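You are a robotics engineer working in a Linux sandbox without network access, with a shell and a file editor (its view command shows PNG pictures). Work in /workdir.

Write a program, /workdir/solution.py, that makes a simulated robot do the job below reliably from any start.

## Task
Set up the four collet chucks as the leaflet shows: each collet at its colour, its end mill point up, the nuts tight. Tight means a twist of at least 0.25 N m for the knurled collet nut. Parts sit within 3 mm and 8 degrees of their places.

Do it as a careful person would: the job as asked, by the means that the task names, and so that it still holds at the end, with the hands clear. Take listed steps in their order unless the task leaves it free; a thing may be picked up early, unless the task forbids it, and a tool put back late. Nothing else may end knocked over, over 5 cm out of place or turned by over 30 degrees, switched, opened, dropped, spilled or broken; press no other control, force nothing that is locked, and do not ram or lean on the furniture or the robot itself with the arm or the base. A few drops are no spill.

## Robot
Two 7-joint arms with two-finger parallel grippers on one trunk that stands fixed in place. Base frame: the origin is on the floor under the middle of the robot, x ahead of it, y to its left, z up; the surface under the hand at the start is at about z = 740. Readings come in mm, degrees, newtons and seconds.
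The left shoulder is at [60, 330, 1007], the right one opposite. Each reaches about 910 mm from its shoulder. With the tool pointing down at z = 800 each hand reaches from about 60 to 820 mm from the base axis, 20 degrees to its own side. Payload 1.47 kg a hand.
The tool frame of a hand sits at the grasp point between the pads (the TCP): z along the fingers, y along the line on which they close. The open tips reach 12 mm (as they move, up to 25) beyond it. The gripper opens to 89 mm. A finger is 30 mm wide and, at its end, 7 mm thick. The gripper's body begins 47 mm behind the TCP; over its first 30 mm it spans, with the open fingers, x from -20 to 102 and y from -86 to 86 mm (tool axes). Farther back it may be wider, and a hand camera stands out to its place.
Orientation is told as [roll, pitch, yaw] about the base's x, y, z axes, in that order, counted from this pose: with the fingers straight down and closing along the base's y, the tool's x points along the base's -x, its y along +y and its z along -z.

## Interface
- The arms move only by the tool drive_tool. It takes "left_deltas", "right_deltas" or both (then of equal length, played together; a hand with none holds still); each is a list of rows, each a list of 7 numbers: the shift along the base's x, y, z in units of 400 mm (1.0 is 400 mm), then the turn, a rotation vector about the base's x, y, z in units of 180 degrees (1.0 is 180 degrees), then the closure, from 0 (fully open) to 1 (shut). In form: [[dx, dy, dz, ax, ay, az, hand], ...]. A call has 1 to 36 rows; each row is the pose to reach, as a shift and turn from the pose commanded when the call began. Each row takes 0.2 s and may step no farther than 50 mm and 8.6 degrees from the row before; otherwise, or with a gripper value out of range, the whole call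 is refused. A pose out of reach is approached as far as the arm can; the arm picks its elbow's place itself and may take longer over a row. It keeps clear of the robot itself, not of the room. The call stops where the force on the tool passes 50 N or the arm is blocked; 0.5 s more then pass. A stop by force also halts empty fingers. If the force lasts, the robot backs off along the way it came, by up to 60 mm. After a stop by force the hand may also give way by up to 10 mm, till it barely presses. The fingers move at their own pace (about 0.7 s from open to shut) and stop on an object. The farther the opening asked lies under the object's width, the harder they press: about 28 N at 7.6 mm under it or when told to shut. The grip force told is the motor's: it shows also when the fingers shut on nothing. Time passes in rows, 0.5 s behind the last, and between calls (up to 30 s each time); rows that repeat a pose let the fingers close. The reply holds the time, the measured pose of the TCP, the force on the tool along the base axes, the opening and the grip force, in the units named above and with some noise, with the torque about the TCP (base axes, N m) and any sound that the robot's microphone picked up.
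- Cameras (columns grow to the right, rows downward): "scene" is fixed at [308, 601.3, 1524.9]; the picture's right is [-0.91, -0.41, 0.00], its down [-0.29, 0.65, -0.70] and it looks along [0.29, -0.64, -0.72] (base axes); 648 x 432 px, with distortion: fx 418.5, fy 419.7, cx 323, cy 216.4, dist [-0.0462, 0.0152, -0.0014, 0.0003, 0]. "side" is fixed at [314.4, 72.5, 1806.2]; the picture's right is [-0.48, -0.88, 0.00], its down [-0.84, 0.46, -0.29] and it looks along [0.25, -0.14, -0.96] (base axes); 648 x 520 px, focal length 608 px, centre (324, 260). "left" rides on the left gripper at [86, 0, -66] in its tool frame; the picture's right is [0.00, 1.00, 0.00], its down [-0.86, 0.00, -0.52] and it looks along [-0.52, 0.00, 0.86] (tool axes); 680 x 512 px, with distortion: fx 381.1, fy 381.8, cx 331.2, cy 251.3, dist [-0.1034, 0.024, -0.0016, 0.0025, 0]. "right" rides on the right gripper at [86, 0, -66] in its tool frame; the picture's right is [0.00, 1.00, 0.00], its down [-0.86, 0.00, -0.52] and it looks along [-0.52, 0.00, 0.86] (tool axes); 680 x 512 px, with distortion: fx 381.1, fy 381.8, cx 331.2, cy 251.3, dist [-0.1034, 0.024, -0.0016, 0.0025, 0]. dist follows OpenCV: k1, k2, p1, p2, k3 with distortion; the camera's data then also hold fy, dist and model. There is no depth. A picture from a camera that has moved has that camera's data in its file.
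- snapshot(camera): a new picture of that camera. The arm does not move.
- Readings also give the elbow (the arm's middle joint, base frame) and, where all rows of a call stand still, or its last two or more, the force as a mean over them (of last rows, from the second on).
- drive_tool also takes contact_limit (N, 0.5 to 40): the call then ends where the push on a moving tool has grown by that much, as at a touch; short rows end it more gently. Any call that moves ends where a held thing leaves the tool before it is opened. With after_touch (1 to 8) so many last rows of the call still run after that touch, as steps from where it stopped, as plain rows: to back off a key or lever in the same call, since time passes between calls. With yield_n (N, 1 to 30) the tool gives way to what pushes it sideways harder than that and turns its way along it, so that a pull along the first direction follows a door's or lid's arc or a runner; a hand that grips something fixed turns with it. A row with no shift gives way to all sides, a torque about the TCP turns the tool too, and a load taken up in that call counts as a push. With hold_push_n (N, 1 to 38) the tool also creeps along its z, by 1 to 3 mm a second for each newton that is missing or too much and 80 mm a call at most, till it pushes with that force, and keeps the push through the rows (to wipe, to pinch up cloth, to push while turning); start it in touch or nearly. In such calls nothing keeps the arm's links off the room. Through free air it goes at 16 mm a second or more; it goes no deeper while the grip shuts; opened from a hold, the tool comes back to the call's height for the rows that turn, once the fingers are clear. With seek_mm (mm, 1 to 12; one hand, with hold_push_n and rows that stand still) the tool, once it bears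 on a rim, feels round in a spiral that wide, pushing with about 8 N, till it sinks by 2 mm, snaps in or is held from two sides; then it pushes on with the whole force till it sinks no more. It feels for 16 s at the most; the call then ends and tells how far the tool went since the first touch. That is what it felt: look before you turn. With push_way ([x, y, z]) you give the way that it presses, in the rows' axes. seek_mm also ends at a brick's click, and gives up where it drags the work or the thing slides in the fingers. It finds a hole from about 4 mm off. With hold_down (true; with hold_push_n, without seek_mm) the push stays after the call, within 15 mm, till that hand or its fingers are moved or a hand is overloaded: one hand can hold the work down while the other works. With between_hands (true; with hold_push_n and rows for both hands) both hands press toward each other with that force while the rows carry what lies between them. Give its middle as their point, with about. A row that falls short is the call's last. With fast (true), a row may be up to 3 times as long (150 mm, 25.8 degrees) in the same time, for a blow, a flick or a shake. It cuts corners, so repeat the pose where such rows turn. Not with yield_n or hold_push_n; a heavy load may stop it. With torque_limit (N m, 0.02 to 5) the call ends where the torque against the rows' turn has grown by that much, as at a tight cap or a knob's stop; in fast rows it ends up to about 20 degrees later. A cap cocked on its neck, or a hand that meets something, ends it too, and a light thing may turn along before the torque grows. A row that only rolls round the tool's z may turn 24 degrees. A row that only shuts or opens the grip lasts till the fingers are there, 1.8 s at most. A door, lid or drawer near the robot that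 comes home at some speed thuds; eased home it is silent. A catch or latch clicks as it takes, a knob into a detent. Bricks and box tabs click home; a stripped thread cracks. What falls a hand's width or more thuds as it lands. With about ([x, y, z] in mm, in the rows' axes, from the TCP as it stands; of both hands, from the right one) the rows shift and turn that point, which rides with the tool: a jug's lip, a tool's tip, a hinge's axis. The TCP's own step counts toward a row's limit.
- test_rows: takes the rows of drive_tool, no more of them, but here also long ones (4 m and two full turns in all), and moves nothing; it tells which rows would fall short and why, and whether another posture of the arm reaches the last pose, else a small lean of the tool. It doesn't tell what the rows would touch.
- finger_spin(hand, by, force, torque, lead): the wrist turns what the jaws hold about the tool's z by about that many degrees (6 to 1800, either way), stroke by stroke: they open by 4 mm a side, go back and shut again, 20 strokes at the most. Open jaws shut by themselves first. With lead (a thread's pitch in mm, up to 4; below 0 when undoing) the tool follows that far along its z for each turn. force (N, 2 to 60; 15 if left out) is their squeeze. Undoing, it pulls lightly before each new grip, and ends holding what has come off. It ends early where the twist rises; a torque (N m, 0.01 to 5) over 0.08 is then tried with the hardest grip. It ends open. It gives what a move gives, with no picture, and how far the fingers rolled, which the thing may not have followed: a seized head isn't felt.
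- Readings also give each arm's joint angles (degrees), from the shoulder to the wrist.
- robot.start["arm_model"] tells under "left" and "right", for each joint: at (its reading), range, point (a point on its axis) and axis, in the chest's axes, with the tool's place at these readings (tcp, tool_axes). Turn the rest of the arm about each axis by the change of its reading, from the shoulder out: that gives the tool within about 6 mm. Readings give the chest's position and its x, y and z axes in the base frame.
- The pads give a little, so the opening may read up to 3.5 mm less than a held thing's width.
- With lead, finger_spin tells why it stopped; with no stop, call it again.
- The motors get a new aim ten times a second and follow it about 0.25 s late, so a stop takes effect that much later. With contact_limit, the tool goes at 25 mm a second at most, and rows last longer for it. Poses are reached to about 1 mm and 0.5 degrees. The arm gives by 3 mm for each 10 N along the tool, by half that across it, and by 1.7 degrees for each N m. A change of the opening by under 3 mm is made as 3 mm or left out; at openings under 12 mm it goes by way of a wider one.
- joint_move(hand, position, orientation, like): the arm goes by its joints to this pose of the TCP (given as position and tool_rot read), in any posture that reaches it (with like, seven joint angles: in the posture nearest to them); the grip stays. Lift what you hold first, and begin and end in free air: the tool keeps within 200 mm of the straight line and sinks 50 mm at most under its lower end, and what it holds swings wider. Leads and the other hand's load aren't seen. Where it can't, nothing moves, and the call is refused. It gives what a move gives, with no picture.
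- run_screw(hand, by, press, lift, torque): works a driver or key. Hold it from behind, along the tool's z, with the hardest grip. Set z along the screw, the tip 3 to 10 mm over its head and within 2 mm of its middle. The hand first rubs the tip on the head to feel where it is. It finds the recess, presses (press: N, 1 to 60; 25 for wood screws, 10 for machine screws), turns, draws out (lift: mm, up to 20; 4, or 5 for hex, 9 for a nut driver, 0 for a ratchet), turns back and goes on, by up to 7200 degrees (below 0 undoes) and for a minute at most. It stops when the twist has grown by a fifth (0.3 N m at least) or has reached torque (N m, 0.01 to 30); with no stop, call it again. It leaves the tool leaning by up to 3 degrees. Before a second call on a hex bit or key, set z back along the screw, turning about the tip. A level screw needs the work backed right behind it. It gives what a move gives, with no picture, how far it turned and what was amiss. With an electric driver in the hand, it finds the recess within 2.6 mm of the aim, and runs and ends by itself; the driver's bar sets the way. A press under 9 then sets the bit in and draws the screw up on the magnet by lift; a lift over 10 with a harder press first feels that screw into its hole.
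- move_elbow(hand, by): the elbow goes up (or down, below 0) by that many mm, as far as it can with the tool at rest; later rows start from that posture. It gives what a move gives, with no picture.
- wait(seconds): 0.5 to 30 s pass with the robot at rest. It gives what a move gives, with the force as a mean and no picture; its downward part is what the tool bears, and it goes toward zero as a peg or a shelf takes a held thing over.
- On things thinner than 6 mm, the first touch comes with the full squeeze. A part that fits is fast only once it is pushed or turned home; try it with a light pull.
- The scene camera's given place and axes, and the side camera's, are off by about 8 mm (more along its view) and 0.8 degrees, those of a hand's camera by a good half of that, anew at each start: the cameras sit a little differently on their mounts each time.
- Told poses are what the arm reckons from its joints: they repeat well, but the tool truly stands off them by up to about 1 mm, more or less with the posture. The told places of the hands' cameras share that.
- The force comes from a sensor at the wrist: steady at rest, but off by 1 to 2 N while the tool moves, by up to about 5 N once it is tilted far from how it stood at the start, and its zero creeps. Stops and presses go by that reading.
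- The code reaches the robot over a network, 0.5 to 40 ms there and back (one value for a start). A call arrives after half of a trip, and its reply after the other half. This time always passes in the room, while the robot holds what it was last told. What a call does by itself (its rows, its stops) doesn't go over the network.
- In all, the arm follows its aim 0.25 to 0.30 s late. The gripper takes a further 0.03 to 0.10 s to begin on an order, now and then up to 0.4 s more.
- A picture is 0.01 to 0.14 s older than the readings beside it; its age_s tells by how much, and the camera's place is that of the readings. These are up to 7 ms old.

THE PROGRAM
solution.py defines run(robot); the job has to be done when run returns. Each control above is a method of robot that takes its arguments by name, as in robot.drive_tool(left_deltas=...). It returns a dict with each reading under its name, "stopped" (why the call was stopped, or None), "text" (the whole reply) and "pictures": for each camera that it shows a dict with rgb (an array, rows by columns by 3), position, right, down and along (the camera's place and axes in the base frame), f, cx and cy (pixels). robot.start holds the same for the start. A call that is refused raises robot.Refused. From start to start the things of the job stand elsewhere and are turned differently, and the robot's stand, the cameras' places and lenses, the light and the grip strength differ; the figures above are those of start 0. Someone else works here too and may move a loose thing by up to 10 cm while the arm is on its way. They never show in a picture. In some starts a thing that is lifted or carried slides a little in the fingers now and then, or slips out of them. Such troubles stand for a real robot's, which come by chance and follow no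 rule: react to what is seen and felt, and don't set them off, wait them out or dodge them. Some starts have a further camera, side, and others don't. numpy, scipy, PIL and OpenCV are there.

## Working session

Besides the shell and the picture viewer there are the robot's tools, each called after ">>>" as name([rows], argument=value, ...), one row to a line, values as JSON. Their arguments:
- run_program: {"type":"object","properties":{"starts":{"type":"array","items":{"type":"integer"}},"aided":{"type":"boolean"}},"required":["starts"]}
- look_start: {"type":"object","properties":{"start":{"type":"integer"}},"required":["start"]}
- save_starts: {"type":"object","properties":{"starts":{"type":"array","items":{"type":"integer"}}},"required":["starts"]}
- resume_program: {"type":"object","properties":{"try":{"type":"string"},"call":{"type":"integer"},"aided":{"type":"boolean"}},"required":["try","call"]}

Start 0 reads:
clock: 0.0
left_position: [386.5, 63.2, 1095.6]
left_tool_rot: [-0.1, 0.0, 0.0]
left_force: [0.0, 0.0, 0.0]
left_moment: [0.0, 0.0, 0.0]
left_grip_width: 88.9
left_grip_force: 0.1
left_joint angles: [37.2, -10.9, 1.8, 107.5, 0.4, 83.3, -141.1]
left_elbow: [55.9, 331.0, 1305.0]
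right_position: [365.5, -365.7, 1107.0]
right_tool_rot: [0.0, 0.0, -0.1]
right_force: [0.0, 0.0, 0.0]
right_moment: [0.0, 0.0, 0.0]
right_grip_width: 88.9
right_grip_force: 0.1
right_joint angles: [-63.2, -44.1, 34.9, 122.0, 23.6, 95.9, 146.1]
right_elbow: [8.9, -161.9, 1247.2]
chest position: [0.1, -0.2, 1007.0]
chest axes: [[1.0, 0.0, 0.0], [0.0, 1.0, 0.0], [0.0, 0.0, 1.0]]
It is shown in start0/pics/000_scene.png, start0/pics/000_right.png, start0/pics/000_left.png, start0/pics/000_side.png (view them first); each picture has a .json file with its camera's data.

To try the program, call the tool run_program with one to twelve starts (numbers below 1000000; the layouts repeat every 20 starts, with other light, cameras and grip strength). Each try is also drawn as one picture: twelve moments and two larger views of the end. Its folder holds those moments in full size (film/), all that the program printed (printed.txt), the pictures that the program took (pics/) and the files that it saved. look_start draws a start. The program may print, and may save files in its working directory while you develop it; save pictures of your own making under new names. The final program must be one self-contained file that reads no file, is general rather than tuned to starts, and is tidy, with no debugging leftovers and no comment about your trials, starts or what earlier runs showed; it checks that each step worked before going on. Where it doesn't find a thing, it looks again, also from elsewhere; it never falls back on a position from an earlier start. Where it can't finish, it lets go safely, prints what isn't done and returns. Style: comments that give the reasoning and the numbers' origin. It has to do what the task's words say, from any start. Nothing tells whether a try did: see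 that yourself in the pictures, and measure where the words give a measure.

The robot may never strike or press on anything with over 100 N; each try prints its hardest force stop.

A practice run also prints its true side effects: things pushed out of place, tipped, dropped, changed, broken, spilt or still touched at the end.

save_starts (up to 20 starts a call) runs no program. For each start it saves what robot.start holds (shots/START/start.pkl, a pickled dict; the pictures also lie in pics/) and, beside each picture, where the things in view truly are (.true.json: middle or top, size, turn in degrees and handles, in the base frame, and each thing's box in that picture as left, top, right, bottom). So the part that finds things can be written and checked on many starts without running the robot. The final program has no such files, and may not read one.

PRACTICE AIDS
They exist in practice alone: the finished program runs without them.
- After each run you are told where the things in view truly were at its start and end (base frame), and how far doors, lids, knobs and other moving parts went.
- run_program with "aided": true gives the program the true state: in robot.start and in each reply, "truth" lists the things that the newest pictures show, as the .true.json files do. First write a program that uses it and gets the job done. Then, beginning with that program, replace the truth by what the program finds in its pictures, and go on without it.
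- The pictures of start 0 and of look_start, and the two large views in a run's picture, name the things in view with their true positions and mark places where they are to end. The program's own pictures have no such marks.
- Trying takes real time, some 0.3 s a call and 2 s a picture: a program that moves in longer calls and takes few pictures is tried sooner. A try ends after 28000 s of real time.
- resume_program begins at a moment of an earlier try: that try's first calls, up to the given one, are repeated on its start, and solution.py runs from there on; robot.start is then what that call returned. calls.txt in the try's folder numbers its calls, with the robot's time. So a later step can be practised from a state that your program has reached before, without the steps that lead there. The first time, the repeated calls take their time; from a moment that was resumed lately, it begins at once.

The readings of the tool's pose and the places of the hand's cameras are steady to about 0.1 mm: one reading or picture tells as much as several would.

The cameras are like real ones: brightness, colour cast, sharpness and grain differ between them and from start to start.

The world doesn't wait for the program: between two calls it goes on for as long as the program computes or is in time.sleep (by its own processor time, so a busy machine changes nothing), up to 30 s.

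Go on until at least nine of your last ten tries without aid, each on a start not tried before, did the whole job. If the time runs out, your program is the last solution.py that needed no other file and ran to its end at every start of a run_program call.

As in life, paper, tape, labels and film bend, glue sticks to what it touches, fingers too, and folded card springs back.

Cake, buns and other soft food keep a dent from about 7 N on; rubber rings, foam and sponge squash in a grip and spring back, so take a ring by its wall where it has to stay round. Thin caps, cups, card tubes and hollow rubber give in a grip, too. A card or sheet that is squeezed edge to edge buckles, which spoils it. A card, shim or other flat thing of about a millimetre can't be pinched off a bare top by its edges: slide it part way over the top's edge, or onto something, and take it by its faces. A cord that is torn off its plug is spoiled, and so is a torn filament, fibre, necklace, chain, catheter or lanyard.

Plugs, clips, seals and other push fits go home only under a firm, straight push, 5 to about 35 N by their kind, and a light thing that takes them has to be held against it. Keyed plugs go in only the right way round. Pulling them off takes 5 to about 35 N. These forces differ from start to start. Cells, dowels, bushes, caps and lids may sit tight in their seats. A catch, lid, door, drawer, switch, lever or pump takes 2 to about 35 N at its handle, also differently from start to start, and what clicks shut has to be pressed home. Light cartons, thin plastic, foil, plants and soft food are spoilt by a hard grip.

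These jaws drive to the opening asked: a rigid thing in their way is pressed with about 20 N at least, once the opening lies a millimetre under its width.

```bash
cd /workdir; ls -laR . | head -50; for f in start0/pics/*.json; do echo $f; cat $f; echo; done; nproc; free -g; python3 -c "import cv2, numpy, scipy; print(cv2.__version__, numpy.__version__, scipy.__version__)"
```

```text
.:
total 16
drwxr-xr-x  4 agent agent 4096 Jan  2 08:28 .
drwxr-xr-x 22 root  root  4096 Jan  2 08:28 ..
drwxr-xr-x  2 agent agent 4096 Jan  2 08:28 pics
drwxr-xr-x  3 agent agent 4096 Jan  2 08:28 start0

./pics:
total 8
drwxr-xr-x 2 agent agent 4096 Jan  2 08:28 .
drwxr-xr-x 4 agent agent 4096 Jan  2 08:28 ..

./start0:
total 12
drwxr-xr-x 3 agent agent 4096 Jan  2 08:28 .
drwxr-xr-x 4 agent agent 4096 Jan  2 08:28 ..
drwxr-xr-x 2 agent agent 4096 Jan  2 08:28 pics

./start0/pics:
total 1688
drwxr-xr-x 2 agent agent   4096 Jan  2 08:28 .
drwxr-xr-x 3 agent agent   4096 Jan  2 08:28 ..
-rw-r--r-- 1 agent agent    271 Jan  1  1970 000_left.json
-rw-r--r-- 1 agent agent 448860 Jan  1  1970 000_left.png
-rw-r--r-- 1 agent agent    272 Jan  1  1970 000_right.json
-rw-r--r-- 1 agent agent 408157 Jan  1  1970 000_right.png
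-rw-r--r-- 1 agent agent    274 Jan  1  1970 000_scene.json
-rw-r--r-- 1 agent agent 387329 Jan  1  1970 000_scene.png
-rw-r--r-- 1 agent agent    196 Jan  1  1970 000_side.json
-rw-r--r-- 1 agent agent 453034 Jan  1  1970 000_side.png
start0/pics/000_left.json
{"position": [299.2, 63.3, 1160.0], "right": [0.002, 1.0, -0.0016], "down": [0.8554, -0.0009, 0.5181], "along": [0.5181, -0.0024, -0.8554], "f": 381.1, "cx": 331.2, "cy": 251.3, "fy": 381.8, "dist": [-0.1034, 0.024, -0.0016, 0.0025, 0], "model": "radial", "age_s": 0.027}
start0/pics/000_right.json
{"position": [280.0, -365.1, 1173.5], "right": [0.0032, 1.0, -0.0009], "down": [0.8554, -0.0022, 0.518], "along": [0.518, -0.0024, -0.8554], "f": 381.1, "cx": 331.2, "cy": 251.3, "fy": 381.8, "dist": [-0.1034, 0.024, -0.0016, 0.0025, 0], "model": "radial", "age_s": 0.042}
start0/pics/000_scene.json
{"position": [308.0, 601.3, 1524.9], "right": [-0.9121, -0.41, 0.0], "down": [-0.2932, 0.6522, -0.6991], "along": [0.2866, -0.6376, -0.7151], "f": 418.5, "cx": 323.0, "cy": 216.4, "fy": 419.7, "dist": [-0.0462, 0.0152, -0.0014, 0.0003, 0], "model": "radial", "age_s": 0.033}
start0/pics/000_side.json
{"position": [314.4, 72.5, 1806.2], "right": [-0.4816, -0.8764, 0.0], "down": [-0.8397, 0.4615, -0.2862], "along": [0.2508, -0.1378, -0.9582], "f": 607.6, "cx": 324.0, "cy": 260.0, "age_s": 0.043}
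2
               total        used        free      shared  buff/cache   available
Mem:               3           0           3           0           0           3
Swap:              0           0           0
4.12.0 2.3.5 1.16.1
```

View /workdir/start0/pics/000_scene.png

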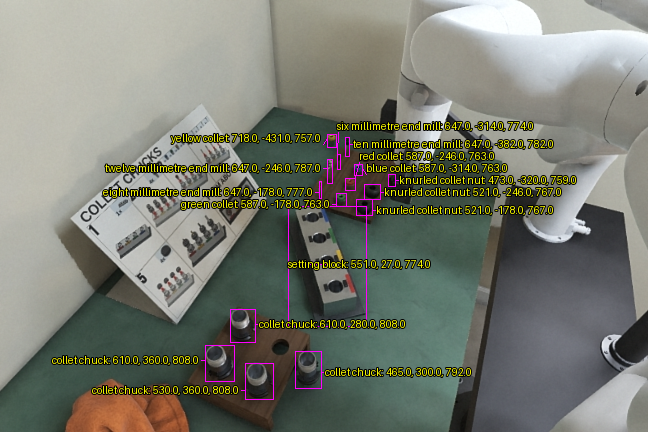

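View /workdir/start0/pics/000_right.png

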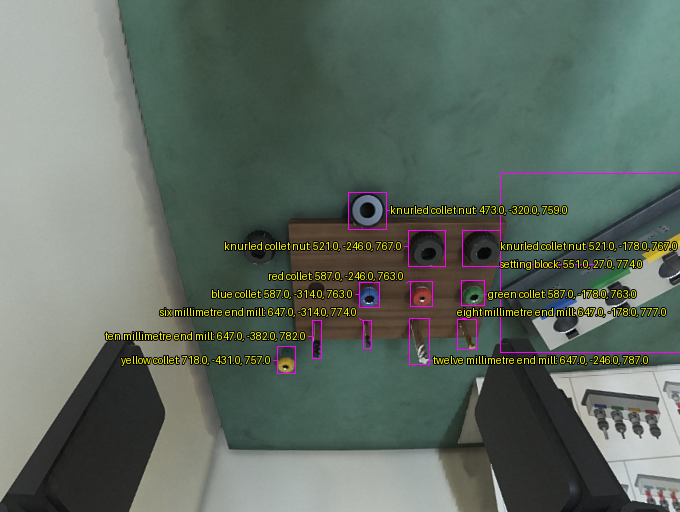

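View /workdir/start0/pics/000_left.png

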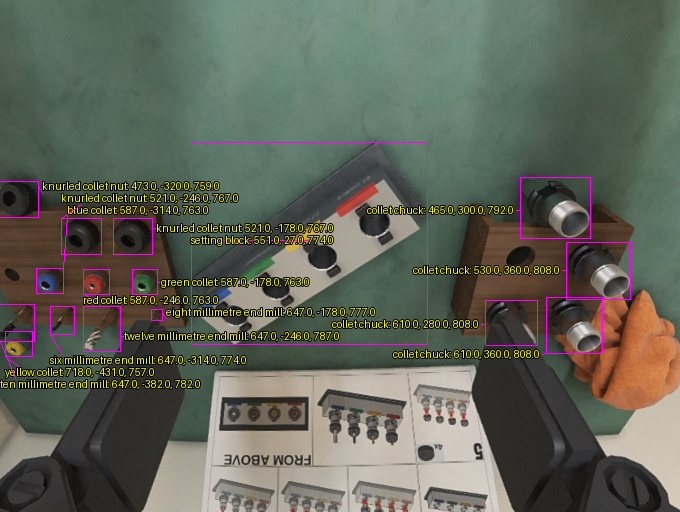

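View /workdir/start0/pics/000_side.png

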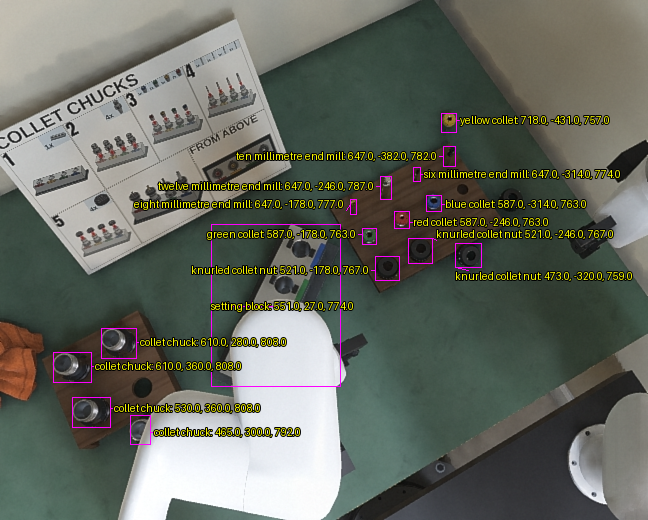

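>>> save_starts(starts=[0,1,2,3,4,5,6,7,8,9,10,11,12,13,14,15,16,17,18,19])

```text
shots/0: start.pkl, pics/000_scene.true.json, pics/000_right.true.json, pics/000_left.true.json, pics/000_side.true.json
shots/1: start.pkl, pics/000_scene.true.json, pics/000_right.true.json, pics/000_left.true.json, pics/000_side.true.json
shots/2: start.pkl, pics/000_scene.true.json, pics/000_right.true.json, pics/000_left.true.json, pics/000_side.true.json
shots/3: start.pkl, pics/000_scene.true.json, pics/000_right.true.json, pics/000_left.true.json, pics/000_side.true.json
shots/4: start.pkl, pics/000_scene.true.json, pics/000_right.true.json, pics/000_left.true.json, pics/000_side.true.json
shots/5: start.pkl, pics/000_scene.true.json, pics/000_right.true.json, pics/000_left.true.json, pics/000_side.true.json
shots/6: start.pkl, pics/000_scene.true.json, pics/000_right.true.json, pics/000_left.true.json, pics/000_side.true.json
shots/7: start.pkl, pics/000_scene.true.json, pics/000_right.true.json, pics/000_left.true.json, pics/000_side.true.json
shots/8: start.pkl, pics/000_scene.true.json, pics/000_right.true.json, pics/000_left.true.json, pics/000_side.true.json
shots/9: start.pkl, pics/000_scene.true.json, pics/000_right.true.json, pics/000_left.true.json, pics/000_side.true.json
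shots/10: start.pkl, pics/000_scene.true.json, pics/000_right.true.json, pics/000_left.true.json, pics/000_side.true.json
shots/11: start.pkl, pics/000_scene.true.json, pics/000_right.true.json, pics/000_left.true.json, pics/000_side.true.json
shots/12: start.pkl, pics/000_scene.true.json, pics/000_right.true.json, pics/000_left.true.json, pics/000_side.true.json
shots/13: start.pkl, pics/000_scene.true.json, pics/000_right.true.json, pics/000_left.true.json, pics/000_side.true.json
shots/14: start.pkl, pics/000_scene.true.json, pics/000_right.true.json, pics/000_left.true.json, pics/000_side.true.json
shots/15: start.pkl, pics/000_scene.true.json, pics/000_right.true.json, pics/000_left.true.json, pics/000_side.true.json
shots/16: start.pkl, pics/000_scene.true.json, pics/000_right.true.json, pics/000_left.true.json, pics/000_side.true.json
shots/17: start.pkl, pics/000_scene.true.json, pics/000_right.true.json, pics/000_left.true.json, pics/000_side.true.json
shots/18: start.pkl, pics/000_scene.true.json, pics/000_right.true.json, pics/000_left.true.json, pics/000_side.true.json
shots/19: start.pkl, pics/000_scene.true.json, pics/000_right.true.json, pics/000_left.true.json, pics/000_side.true.json
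```

```bash
cd /workdir; ls shots/0 shots/0/pics; for f in shots/0/pics/*.true.json; do echo $f; cat $f; echo; done; python3 -c "
import pickle
d=pickle.load(open('shots/0/start.pkl','rb'))
for k,v in d.items():
    if k=='pictures':
        for c,p in v.items(): print(c,{a:(b if a!='rgb' else b.shape) for a,b in p.items()})
    else: print(k,v)
"
```

```text
shots/0:
pics
start.pkl

shots/0/pics:
000_left.json
000_left.png
000_left.true.json
000_right.json
000_right.png
000_right.true.json
000_scene.json
000_scene.png
000_scene.true.json
000_side.json
000_side.png
000_side.true.json
shots/0/pics/000_left.true.json
{"time_s": 0.0, "things": [{"name": "setting block", "centre": [551.0, 27.0, 774.0], "size": [304.0, 110.0, 68.0], "yaw": -52.0, "tilt": 0, "foot_top_z": [740.0, 808.0], "box": [191, 142, 427, 344]}, {"name": "collet chuck", "centre": [530.0, 360.0, 808.0], "size": [46.0, 43.0, 104.0], "yaw": 90.0, "tilt": 0, "foot_top_z": [756.0, 860.0], "box": [566, 242, 630, 299]}, {"name": "red collet", "centre": [587.0, -246.0, 763.0], "size": [25.0, 25.0, 34.0], "yaw": 90.0, "tilt": 0, "foot_top_z": [746.0, 780.0], "box": [83, 269, 109, 294]}, {"name": "six millimetre end mill", "centre": [647.0, -314.0, 774.0], "size": [6.0, 6.0, 57.0], "yaw": 90.0, "tilt": 0, "foot_top_z": [746.0, 803.0], "box": [50, 306, 74, 334]}, {"name": "collet chuck", "centre": [465.0, 300.0, 792.0], "size": [46.0, 43.0, 104.0], "yaw": -55.0, "tilt": 0, "foot_top_z": [740.0, 844.0], "box": [520, 177, 590, 238]}, {"name": "yellow collet", "centre": [718.0, -431.0, 757.0], "size": [25.0, 25.0, 34.0], "yaw": 86.0, "tilt": 0, "foot_top_z": [740.0, 774.0], "box": [5, 331, 32, 356]}, {"name": "eight millimetre end mill", "centre": [647.0, -178.0, 777.0], "size": [8.0, 8.0, 63.0], "yaw": 90.0, "tilt":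 0, "foot_top_z": [746.0, 809.0], "box": [151, 309, 162, 320]}, {"name": "collet chuck", "centre": [610.0, 360.0, 808.0], "size": [46.0, 43.0, 104.0], "yaw": 180.0, "tilt": 0, "foot_top_z": [756.0, 860.0], "box": [546, 297, 602, 353]}, {"name": "green collet", "centre": [587.0, -178.0, 763.0], "size": [25.0, 25.0, 34.0], "yaw": 90.0, "tilt": 0, "foot_top_z": [746.0, 780.0], "box": [132, 269, 157, 294]}, {"name": "ten millimetre end mill", "centre": [647.0, -382.0, 782.0], "size": [10.0, 10.0, 72.0], "yaw": 90.0, "tilt": 0, "foot_top_z": [746.0, 818.0], "box": [-4, 304, 34, 341]}, {"name": "collet chuck", "centre": [610.0, 280.0, 808.0], "size": [46.0, 43.0, 104.0], "yaw": 90.0, "tilt": 0, "foot_top_z": [756.0, 860.0], "box": [485, 300, 537, 345]}, {"name": "blue collet", "centre": [587.0, -314.0, 763.0], "size": [25.0, 25.0, 34.0], "yaw": 90.0, "tilt": 0, "foot_top_z": [746.0, 780.0], "box": [36, 268, 63, 293]}, {"name": "twelve millimetre end mill", "centre": [647.0, -246.0, 787.0], "size": [12.0, 12.0, 83.0], "yaw": 90.0, "tilt": 0, "foot_top_z": [746.0, 829.0], "box": [83, 306, 120, 351]}, {"name": "knurled collet nut", "centre": [521.0, -178.0, 767.0], "size": [42.0, 42.0, 22.0], "yaw": 90.0, "tilt": 0, "foot_top_z": [756.0, 778.0], "box": [113, 218, 152, 254]}, {"name": "knurled collet nut", "centre": [521.0, -246.0, 767.0], "size": [42.0, 42.0, 22.0], "yaw": 90.0, "tilt": 0, "foot_top_z": [756.0, 778.0], "box": [61, 218, 101, 254]}, {"name": "knurled collet nut", "centre": [473.0, -320.0, 759.0], "size": [42.0, 42.0, 22.0], "yaw": 59.0, "tilt": 26, "foot_top_z": [736.0, 782.0], "box": [-4, 181, 38, 217]}]}
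shots/0/pics/000_right.true.json
{"time_s": 0.0, "things": [{"name": "setting block", "centre": [551.0, 27.0, 774.0], "size": [304.0, 110.0, 68.0], "yaw": -52.0, "tilt": 0, "foot_top_z": [740.0, 808.0], "box": [500, 173, 693, 352]}, {"name": "collet chuck", "centre": [530.0, 360.0, 808.0], "size": [46.0, 43.0, 104.0], "yaw": 90.0, "tilt": 0, "foot_top_z": [756.0, 860.0]}, {"name": "red collet", "centre": [587.0, -246.0, 763.0], "size": [25.0, 25.0, 34.0], "yaw": 90.0, "tilt": 0, "foot_top_z": [746.0, 780.0], "box": [410, 281, 432, 306]}, {"name": "six millimetre end mill", "centre": [647.0, -314.0, 774.0], "size": [6.0, 6.0, 57.0], "yaw": 90.0, "tilt": 0, "foot_top_z": [746.0, 803.0], "box": [363, 320, 371, 348]}, {"name": "collet chuck", "centre": [465.0, 300.0, 792.0], "size": [46.0, 43.0, 104.0], "yaw": -55.0, "tilt": 0, "foot_top_z": [740.0, 844.0]}, {"name": "yellow collet", "centre": [718.0, -431.0, 757.0], "size": [25.0, 25.0, 34.0], "yaw": 86.0, "tilt": 0, "foot_top_z": [740.0, 774.0], "box": [277, 346, 295, 373]}, {"name": "eight millimetre end mill", "centre": [647.0, -178.0, 777.0], "size": [8.0, 8.0, 63.0], "yaw": 90.0, "tilt": 0, "foot_top_z": [746.0, 809.0], "box": [457, 319, 476, 349]}, {"name": "collet chuck", "centre": [610.0, 360.0, 808.0], "size": [46.0, 43.0, 104.0], "yaw": 180.0, "tilt": 0, "foot_top_z": [756.0, 860.0]}, {"name": "green collet", "centre": [587.0, -178.0, 763.0], "size": [25.0, 25.0, 34.0], "yaw": 90.0, "tilt": 0, "foot_top_z": [746.0, 780.0], "box": [461, 280, 484, 305]}, {"name": "ten millimetre end mill", "centre": [647.0, -382.0, 782.0], "size": [10.0, 10.0, 72.0], "yaw": 90.0, "tilt": 0, "foot_top_z": [746.0, 818.0], "box": [312, 320, 321, 358]}, {"name": "collet chuck", "centre": [610.0, 280.0, 808.0], "size": [46.0, 43.0, 104.0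], "yaw": 90.0, "tilt": 0, "foot_top_z": [756.0, 860.0]}, {"name": "blue collet", "centre": [587.0, -314.0, 763.0], "size": [25.0, 25.0, 34.0], "yaw": 90.0, "tilt": 0, "foot_top_z": [746.0, 780.0], "box": [359, 282, 379, 307]}, {"name": "twelve millimetre end mill", "centre": [647.0, -246.0, 787.0], "size": [12.0, 12.0, 83.0], "yaw": 90.0, "tilt": 0, "foot_top_z": [746.0, 829.0], "box": [409, 318, 429, 364]}, {"name": "knurled collet nut", "centre": [521.0, -178.0, 767.0], "size": [42.0, 42.0, 22.0], "yaw": 90.0, "tilt": 0, "foot_top_z": [756.0, 778.0], "box": [462, 230, 500, 266]}, {"name": "knurled collet nut", "centre": [521.0, -246.0, 767.0], "size": [42.0, 42.0, 22.0], "yaw": 90.0, "tilt": 0, "foot_top_z": [756.0, 778.0], "box": [408, 230, 445, 266]}, {"name": "knurled collet nut", "centre": [473.0, -320.0, 759.0], "size": [42.0, 42.0, 22.0], "yaw": 59.0, "tilt": 26, "foot_top_z": [736.0, 782.0], "box": [348, 192, 386, 229]}]}
shots/0/pics/000_scene.true.json
{"time_s": 0.0, "things": [{"name": "setting block", "centre": [551.0, 27.0, 774.0], "size": [304.0, 110.0, 68.0], "yaw": -52.0, "tilt": 0, "foot_top_z": [740.0, 808.0], "box": [288, 206, 366, 326]}, {"name": "collet chuck", "centre": [530.0, 360.0, 808.0], "size": [46.0, 43.0, 104.0], "yaw": 90.0, "tilt": 0, "foot_top_z": [756.0, 860.0], "box": [245, 363, 273, 399]}, {"name": "red collet", "centre": [587.0, -246.0, 763.0], "size": [25.0, 25.0, 34.0], "yaw": 90.0, "tilt": 0, "foot_top_z": [746.0, 780.0], "box": [345, 178, 355, 190]}, {"name": "six millimetre end mill", "centre": [647.0, -314.0, 774.0], "size": [6.0, 6.0, 57.0], "yaw": 90.0, "tilt": 0, "foot_top_z": [746.0, 803.0], "box": [337, 154, 340, 169]}, {"name": "collet chuck", "centre": [465.0, 300.0, 792.0], "size": [46.0, 43.0, 104.0], "yaw": -55.0, "tilt":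 0, "foot_top_z": [740.0, 844.0], "box": [295, 351, 321, 388]}, {"name": "yellow collet", "centre": [718.0, -431.0, 757.0], "size": [25.0, 25.0, 34.0], "yaw": 86.0, "tilt": 0, "foot_top_z": [740.0, 774.0], "box": [327, 134, 336, 147]}, {"name": "eight millimetre end mill", "centre": [647.0, -178.0, 777.0], "size": [8.0, 8.0, 63.0], "yaw": 90.0, "tilt": 0, "foot_top_z": [746.0, 809.0], "box": [319, 181, 321, 198]}, {"name": "collet chuck", "centre": [610.0, 360.0, 808.0], "size": [46.0, 43.0, 104.0], "yaw": 180.0, "tilt": 0, "foot_top_z": [756.0, 860.0], "box": [205, 345, 234, 381]}, {"name": "green collet", "centre": [587.0, -178.0, 763.0], "size": [25.0, 25.0, 34.0], "yaw": 90.0, "tilt": 0, "foot_top_z": [746.0, 780.0], "box": [336, 193, 346, 206]}, {"name": "ten millimetre end mill", "centre": [647.0, -382.0, 782.0], "size": [10.0, 10.0, 72.0], "yaw": 90.0, "tilt": 0, "foot_top_z": [746.0, 818.0], "box": [345, 137, 349, 156]}, {"name": "collet chuck", "centre": [610.0, 280.0, 808.0], "size": [46.0, 43.0, 104.0], "yaw": 90.0, "tilt": 0, "foot_top_z": [756.0, 860.0], "box": [230, 309, 255, 342]}, {"name": "blue collet", "centre": [587.0, -314.0, 763.0], "size": [25.0, 25.0, 34.0], "yaw": 90.0, "tilt": 0, "foot_top_z": [746.0, 780.0], "box": [354, 164, 362, 175]}, {"name": "twelve millimetre end mill", "centre": [647.0, -246.0, 787.0], "size": [12.0, 12.0, 83.0], "yaw": 90.0, "tilt": 0, "foot_top_z": [746.0, 829.0], "box": [327, 159, 332, 183]}, {"name": "knurled collet nut", "centre": [521.0, -178.0, 767.0], "size": [42.0, 42.0, 22.0], "yaw": 90.0, "tilt": 0, "foot_top_z": [756.0, 778.0], "box": [356, 199, 372, 215]}, {"name": "knurled collet nut", "centre": [521.0, -246.0, 767.0], "size": [42.0, 42.0, 22.0], "yaw": 90.0, "tilt": 0, "foot_top_z": [756.0, 778.0], "box": [364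, 184, 380, 199]}, {"name": "knurled collet nut", "centre": [473.0, -320.0, 759.0], "size": [42.0, 42.0, 22.0], "yaw": 59.0, "tilt": 26, "foot_top_z": [736.0, 782.0], "box": [388, 174, 395, 186]}]}
shots/0/pics/000_side.true.json
{"time_s": 0.0, "things": [{"name": "setting block", "centre": [551.0, 27.0, 774.0], "size": [304.0, 110.0, 68.0], "yaw": -52.0, "tilt": 0, "foot_top_z": [740.0, 808.0], "box": [211, 224, 340, 386]}, {"name": "collet chuck", "centre": [530.0, 360.0, 808.0], "size": [46.0, 43.0, 104.0], "yaw": 90.0, "tilt": 0, "foot_top_z": [756.0, 860.0], "box": [72, 397, 110, 427]}, {"name": "red collet", "centre": [587.0, -246.0, 763.0], "size": [25.0, 25.0, 34.0], "yaw": 90.0, "tilt": 0, "foot_top_z": [746.0, 780.0], "box": [394, 211, 409, 228]}, {"name": "six millimetre end mill", "centre": [647.0, -314.0, 774.0], "size": [6.0, 6.0, 57.0], "yaw": 90.0, "tilt": 0, "foot_top_z": [746.0, 803.0], "box": [413, 167, 420, 181]}, {"name": "collet chuck", "centre": [465.0, 300.0, 792.0], "size": [46.0, 43.0, 104.0], "yaw": -55.0, "tilt": 0, "foot_top_z": [740.0, 844.0], "box": [130, 415, 150, 444]}, {"name": "yellow collet", "centre": [718.0, -431.0, 757.0], "size": [25.0, 25.0, 34.0], "yaw": 86.0, "tilt": 0, "foot_top_z": [740.0, 774.0], "box": [441, 113, 456, 132]}, {"name": "eight millimetre end mill", "centre": [647.0, -178.0, 777.0], "size": [8.0, 8.0, 63.0], "yaw": 90.0, "tilt": 0, "foot_top_z": [746.0, 809.0], "box": [350, 199, 356, 214]}, {"name": "collet chuck", "centre": [610.0, 360.0, 808.0], "size": [46.0, 43.0, 104.0], "yaw": 180.0, "tilt": 0, "foot_top_z": [756.0, 860.0], "box": [53, 352, 91, 382]}, {"name": "green collet", "centre": [587.0, -178.0, 763.0], "size": [25.0, 25.0, 34.0], "yaw": 90.0, "tilt": 0, "foot_top_z": [746.0, 780.0], "box": [362, 228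, 376, 244]}, {"name": "ten millimetre end mill", "centre": [647.0, -382.0, 782.0], "size": [10.0, 10.0, 72.0], "yaw": 90.0, "tilt": 0, "foot_top_z": [746.0, 818.0], "box": [443, 146, 455, 166]}, {"name": "collet chuck", "centre": [610.0, 280.0, 808.0], "size": [46.0, 43.0, 104.0], "yaw": 90.0, "tilt": 0, "foot_top_z": [756.0, 860.0], "box": [101, 328, 136, 358]}, {"name": "blue collet", "centre": [587.0, -314.0, 763.0], "size": [25.0, 25.0, 34.0], "yaw": 90.0, "tilt": 0, "foot_top_z": [746.0, 780.0], "box": [426, 195, 441, 211]}, {"name": "twelve millimetre end mill", "centre": [647.0, -246.0, 787.0], "size": [12.0, 12.0, 83.0], "yaw": 90.0, "tilt": 0, "foot_top_z": [746.0, 829.0], "box": [380, 176, 391, 199]}, {"name": "knurled collet nut", "centre": [521.0, -178.0, 767.0], "size": [42.0, 42.0, 22.0], "yaw": 90.0, "tilt": 0, "foot_top_z": [756.0, 778.0], "box": [375, 256, 399, 280]}, {"name": "knurled collet nut", "centre": [521.0, -246.0, 767.0], "size": [42.0, 42.0, 22.0], "yaw": 90.0, "tilt": 0, "foot_top_z": [756.0, 778.0], "box": [408, 238, 432, 263]}, {"name": "knurled collet nut", "centre": [473.0, -320.0, 759.0], "size": [42.0, 42.0, 22.0], "yaw": 59.0, "tilt": 26, "foot_top_z": [736.0, 782.0], "box": [455, 243, 481, 267]}]}
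stopped None
text clock: 0.0
left_position: [386.5, 63.2, 1095.6]
left_tool_rot: [-0.1, 0.0, 0.0]
left_force: [0.0, 0.0, 0.0]
left_moment: [0.0, 0.0, 0.0]
left_grip_width: 88.9
left_grip_force: 0.1
left_joint angles: [37.2, -10.9, 1.8, 107.5, 0.4, 83.3, -141.1]
left_elbow: [55.9, 331.0, 1305.0]
right_position: [365.5, -365.7, 1107.0]
right_tool_rot: [0.0, 0.0, -0.1]
right_force: [0.0, 0.0, 0.0]
right_moment: [0.0, 0.0, 0.0]
right_grip_width: 88.9
right_grip_force: 0.1
right_joint angles: [-63.2, -44.1, 34.9, 122.0, 23.6, 95.9, 146.1]
right_elbow: [8.9, -161.9, 1247.2]
chest position: [0.1, -0.2, 1007.0]
chest axes: [[1.0, 0.0, 0.0], [0.0, 1.0, 0.0], [0.0, 0.0, 1.0]]
clock 0.0
left_position [386.5, 63.2, 1095.6]
left_tool_rot [-0.1, 0.0, 0.0]
left_force [0.0, 0.0, 0.0]
left_moment [0.0, 0.0, 0.0]
left_grip_width 88.9
left_grip_force 0.1
left_joint angles [37.2, -10.9, 1.8, 107.5, 0.4, 83.3, -141.1]
left_elbow [55.9, 331.0, 1305.0]
right_position [365.5, -365.7, 1107.0]
right_tool_rot [0.0, 0.0, -0.1]
right_force [0.0, 0.0, 0.0]
right_moment [0.0, 0.0, 0.0]
right_grip_width 88.9
right_grip_force 0.1
right_joint angles [-63.2, -44.1, 34.9, 122.0, 23.6, 95.9, 146.1]
right_elbow [8.9, -161.9, 1247.2]
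chest position [0.1, -0.2, 1007.0]
chest axes [[1.0, 0.0, 0.0], [0.0, 1.0, 0.0], [0.0, 0.0, 1.0]]
scene {'position': array([ 308. ,  601.3, 1524.9]), 'right': array([-0.9121, -0.41  ,  0.    ]), 'down': array([-0.2932,  0.6522, -0.6991]), 'along': array([ 0.2866, -0.6376, -0.7151]), 'f': 418.5, 'cx': 323.0, 'cy': 216.4, 'fy': 419.7, 'dist': array([-0.0462,  0.0152, -0.0014,  0.0003,  0.    ]), 'model': 'radial', 'age_s': 0.033, 'rgb': (432, 648, 3)}
right {'position': array([ 280. , -365.1, 1173.5]), 'right': array([ 3.2e-03,  1.0e+00, -9.0e-04]), 'down': array([ 0.8554, -0.0022,  0.518 ]), 'along': array([ 0.518 , -0.0024, -0.8554]), 'f': 381.1, 'cx': 331.2, 'cy': 251.3, 'fy': 381.8, 'dist': array([-0.1034,  0.024 , -0.0016,  0.0025,  0.    ]), 'model': 'radial', 'age_s': 0.042, 'rgb': (512, 680, 3)}
left {'position': array([ 299.2,   63.3, 1160. ]), 'right': array([ 0.002 ,  1.    , -0.0016]), 'down': array([ 0.8554, -0.0009,  0.5181]), 'along': array([ 0.5181, -0.0024, -0.8554]), 'f': 381.1, 'cx': 331.2, 'cy': 251.3, 'fy': 381.8, 'dist': array([-0.1034,  0.024 , -0.0016,  0.0025,  0.    ]), 'model': 'radial', 'age_s': 0.027, 'rgb': (512, 680, 3)}
side {'position': array([ 314.4,   72.5, 1806.2]), 'right': array([-0.4816, -0.8764,  0.    ]), 'down': array([-0.8397,  0.4615, -0.2862]), 'along': array([ 0.2508, -0.1378, -0.9582]), 'f': 607.6, 'cx': 324.0, 'cy': 260.0, 'age_s': 0.043, 'rgb': (520, 648, 3)}
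arm_model {'left': {'at': [37.18, -10.93, 1.81, 107.5, 0.39, 83.34, -141.1], 'range': [[-175.0, 175.0], [-116.0, 118.0], [-175.0, 175.0], [-3.0, 181.0], [-175.0, 175.0], [-95.0, 178.0], [-175.0, 175.0]], 'point': [[60.0, 330.0, 0.0], [60.0, 330.0, 0.0], [15.7, 363.6, 287.7], [55.8, 331.1, 297.6], [327.1, 111.4, 335.4], [327.1, 111.4, 335.4], [386.3, 63.5, 238.5]], 'axis': [[0.0, 0.0, -1.0], [0.6043, 0.7967, 0.0], [0.1511, -0.1146, -0.9818], [0.6288, 0.7776, 0.006], [-0.7729, 0.6241, 0.1145], [0.6282, 0.7781, -0.0007], [-0.0007, 0.0015, 1.0]], 'slides': [False, False, False, False, False, False, False], 'tcp': [386.4, 63.3, 88.7], 'tool_axes': [[-1.0, 0.0003, -0.0007], [0.0003, 1.0, -0.0015], [0.0007, -0.0015, -1.0]]}, 'right': {'at': [-63.2, -44.09, 34.86, 121.98, 23.55, 95.92, 146.05], 'range': [[-175.0, 175.0], [-116.0, 118.0], [-175.0, 175.0], [-3.0, 181.0], [-175.0, 175.0], [-95.0, 178.0], [-175.0, 175.0]], 'point': [[60.0, -330.0, 0.0], [60.0, -330.0, 0.0], [-31.9, -148.0, 210.4], [8.8, -162.1, 240.4], [302.3, -322.9, 346.7], [302.3, -322.9, 346.7], [365.4, -365.5, 249.8]], 'axis': [[0.0, 0.0, 1.0], [0.8926, 0.4508, 0.0], [-0.3137, 0.6211, 0.7182], [0.5474, 0.7363, -0.3977], [0.8243, -0.5566, 0.104], [0.5596, 0.8288, -0.0003], [0.0006, -0.0008, -1.0]], 'slides': [False, False, False, False, False, False, False], 'tcp': [365.5, -365.6, 100.0], 'tool_axes': [[-1.0, 0.0015, -0.0006], [0.0015, 1.0, -0.0008], [0.0006, -0.0008, -1.0]]}}
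```

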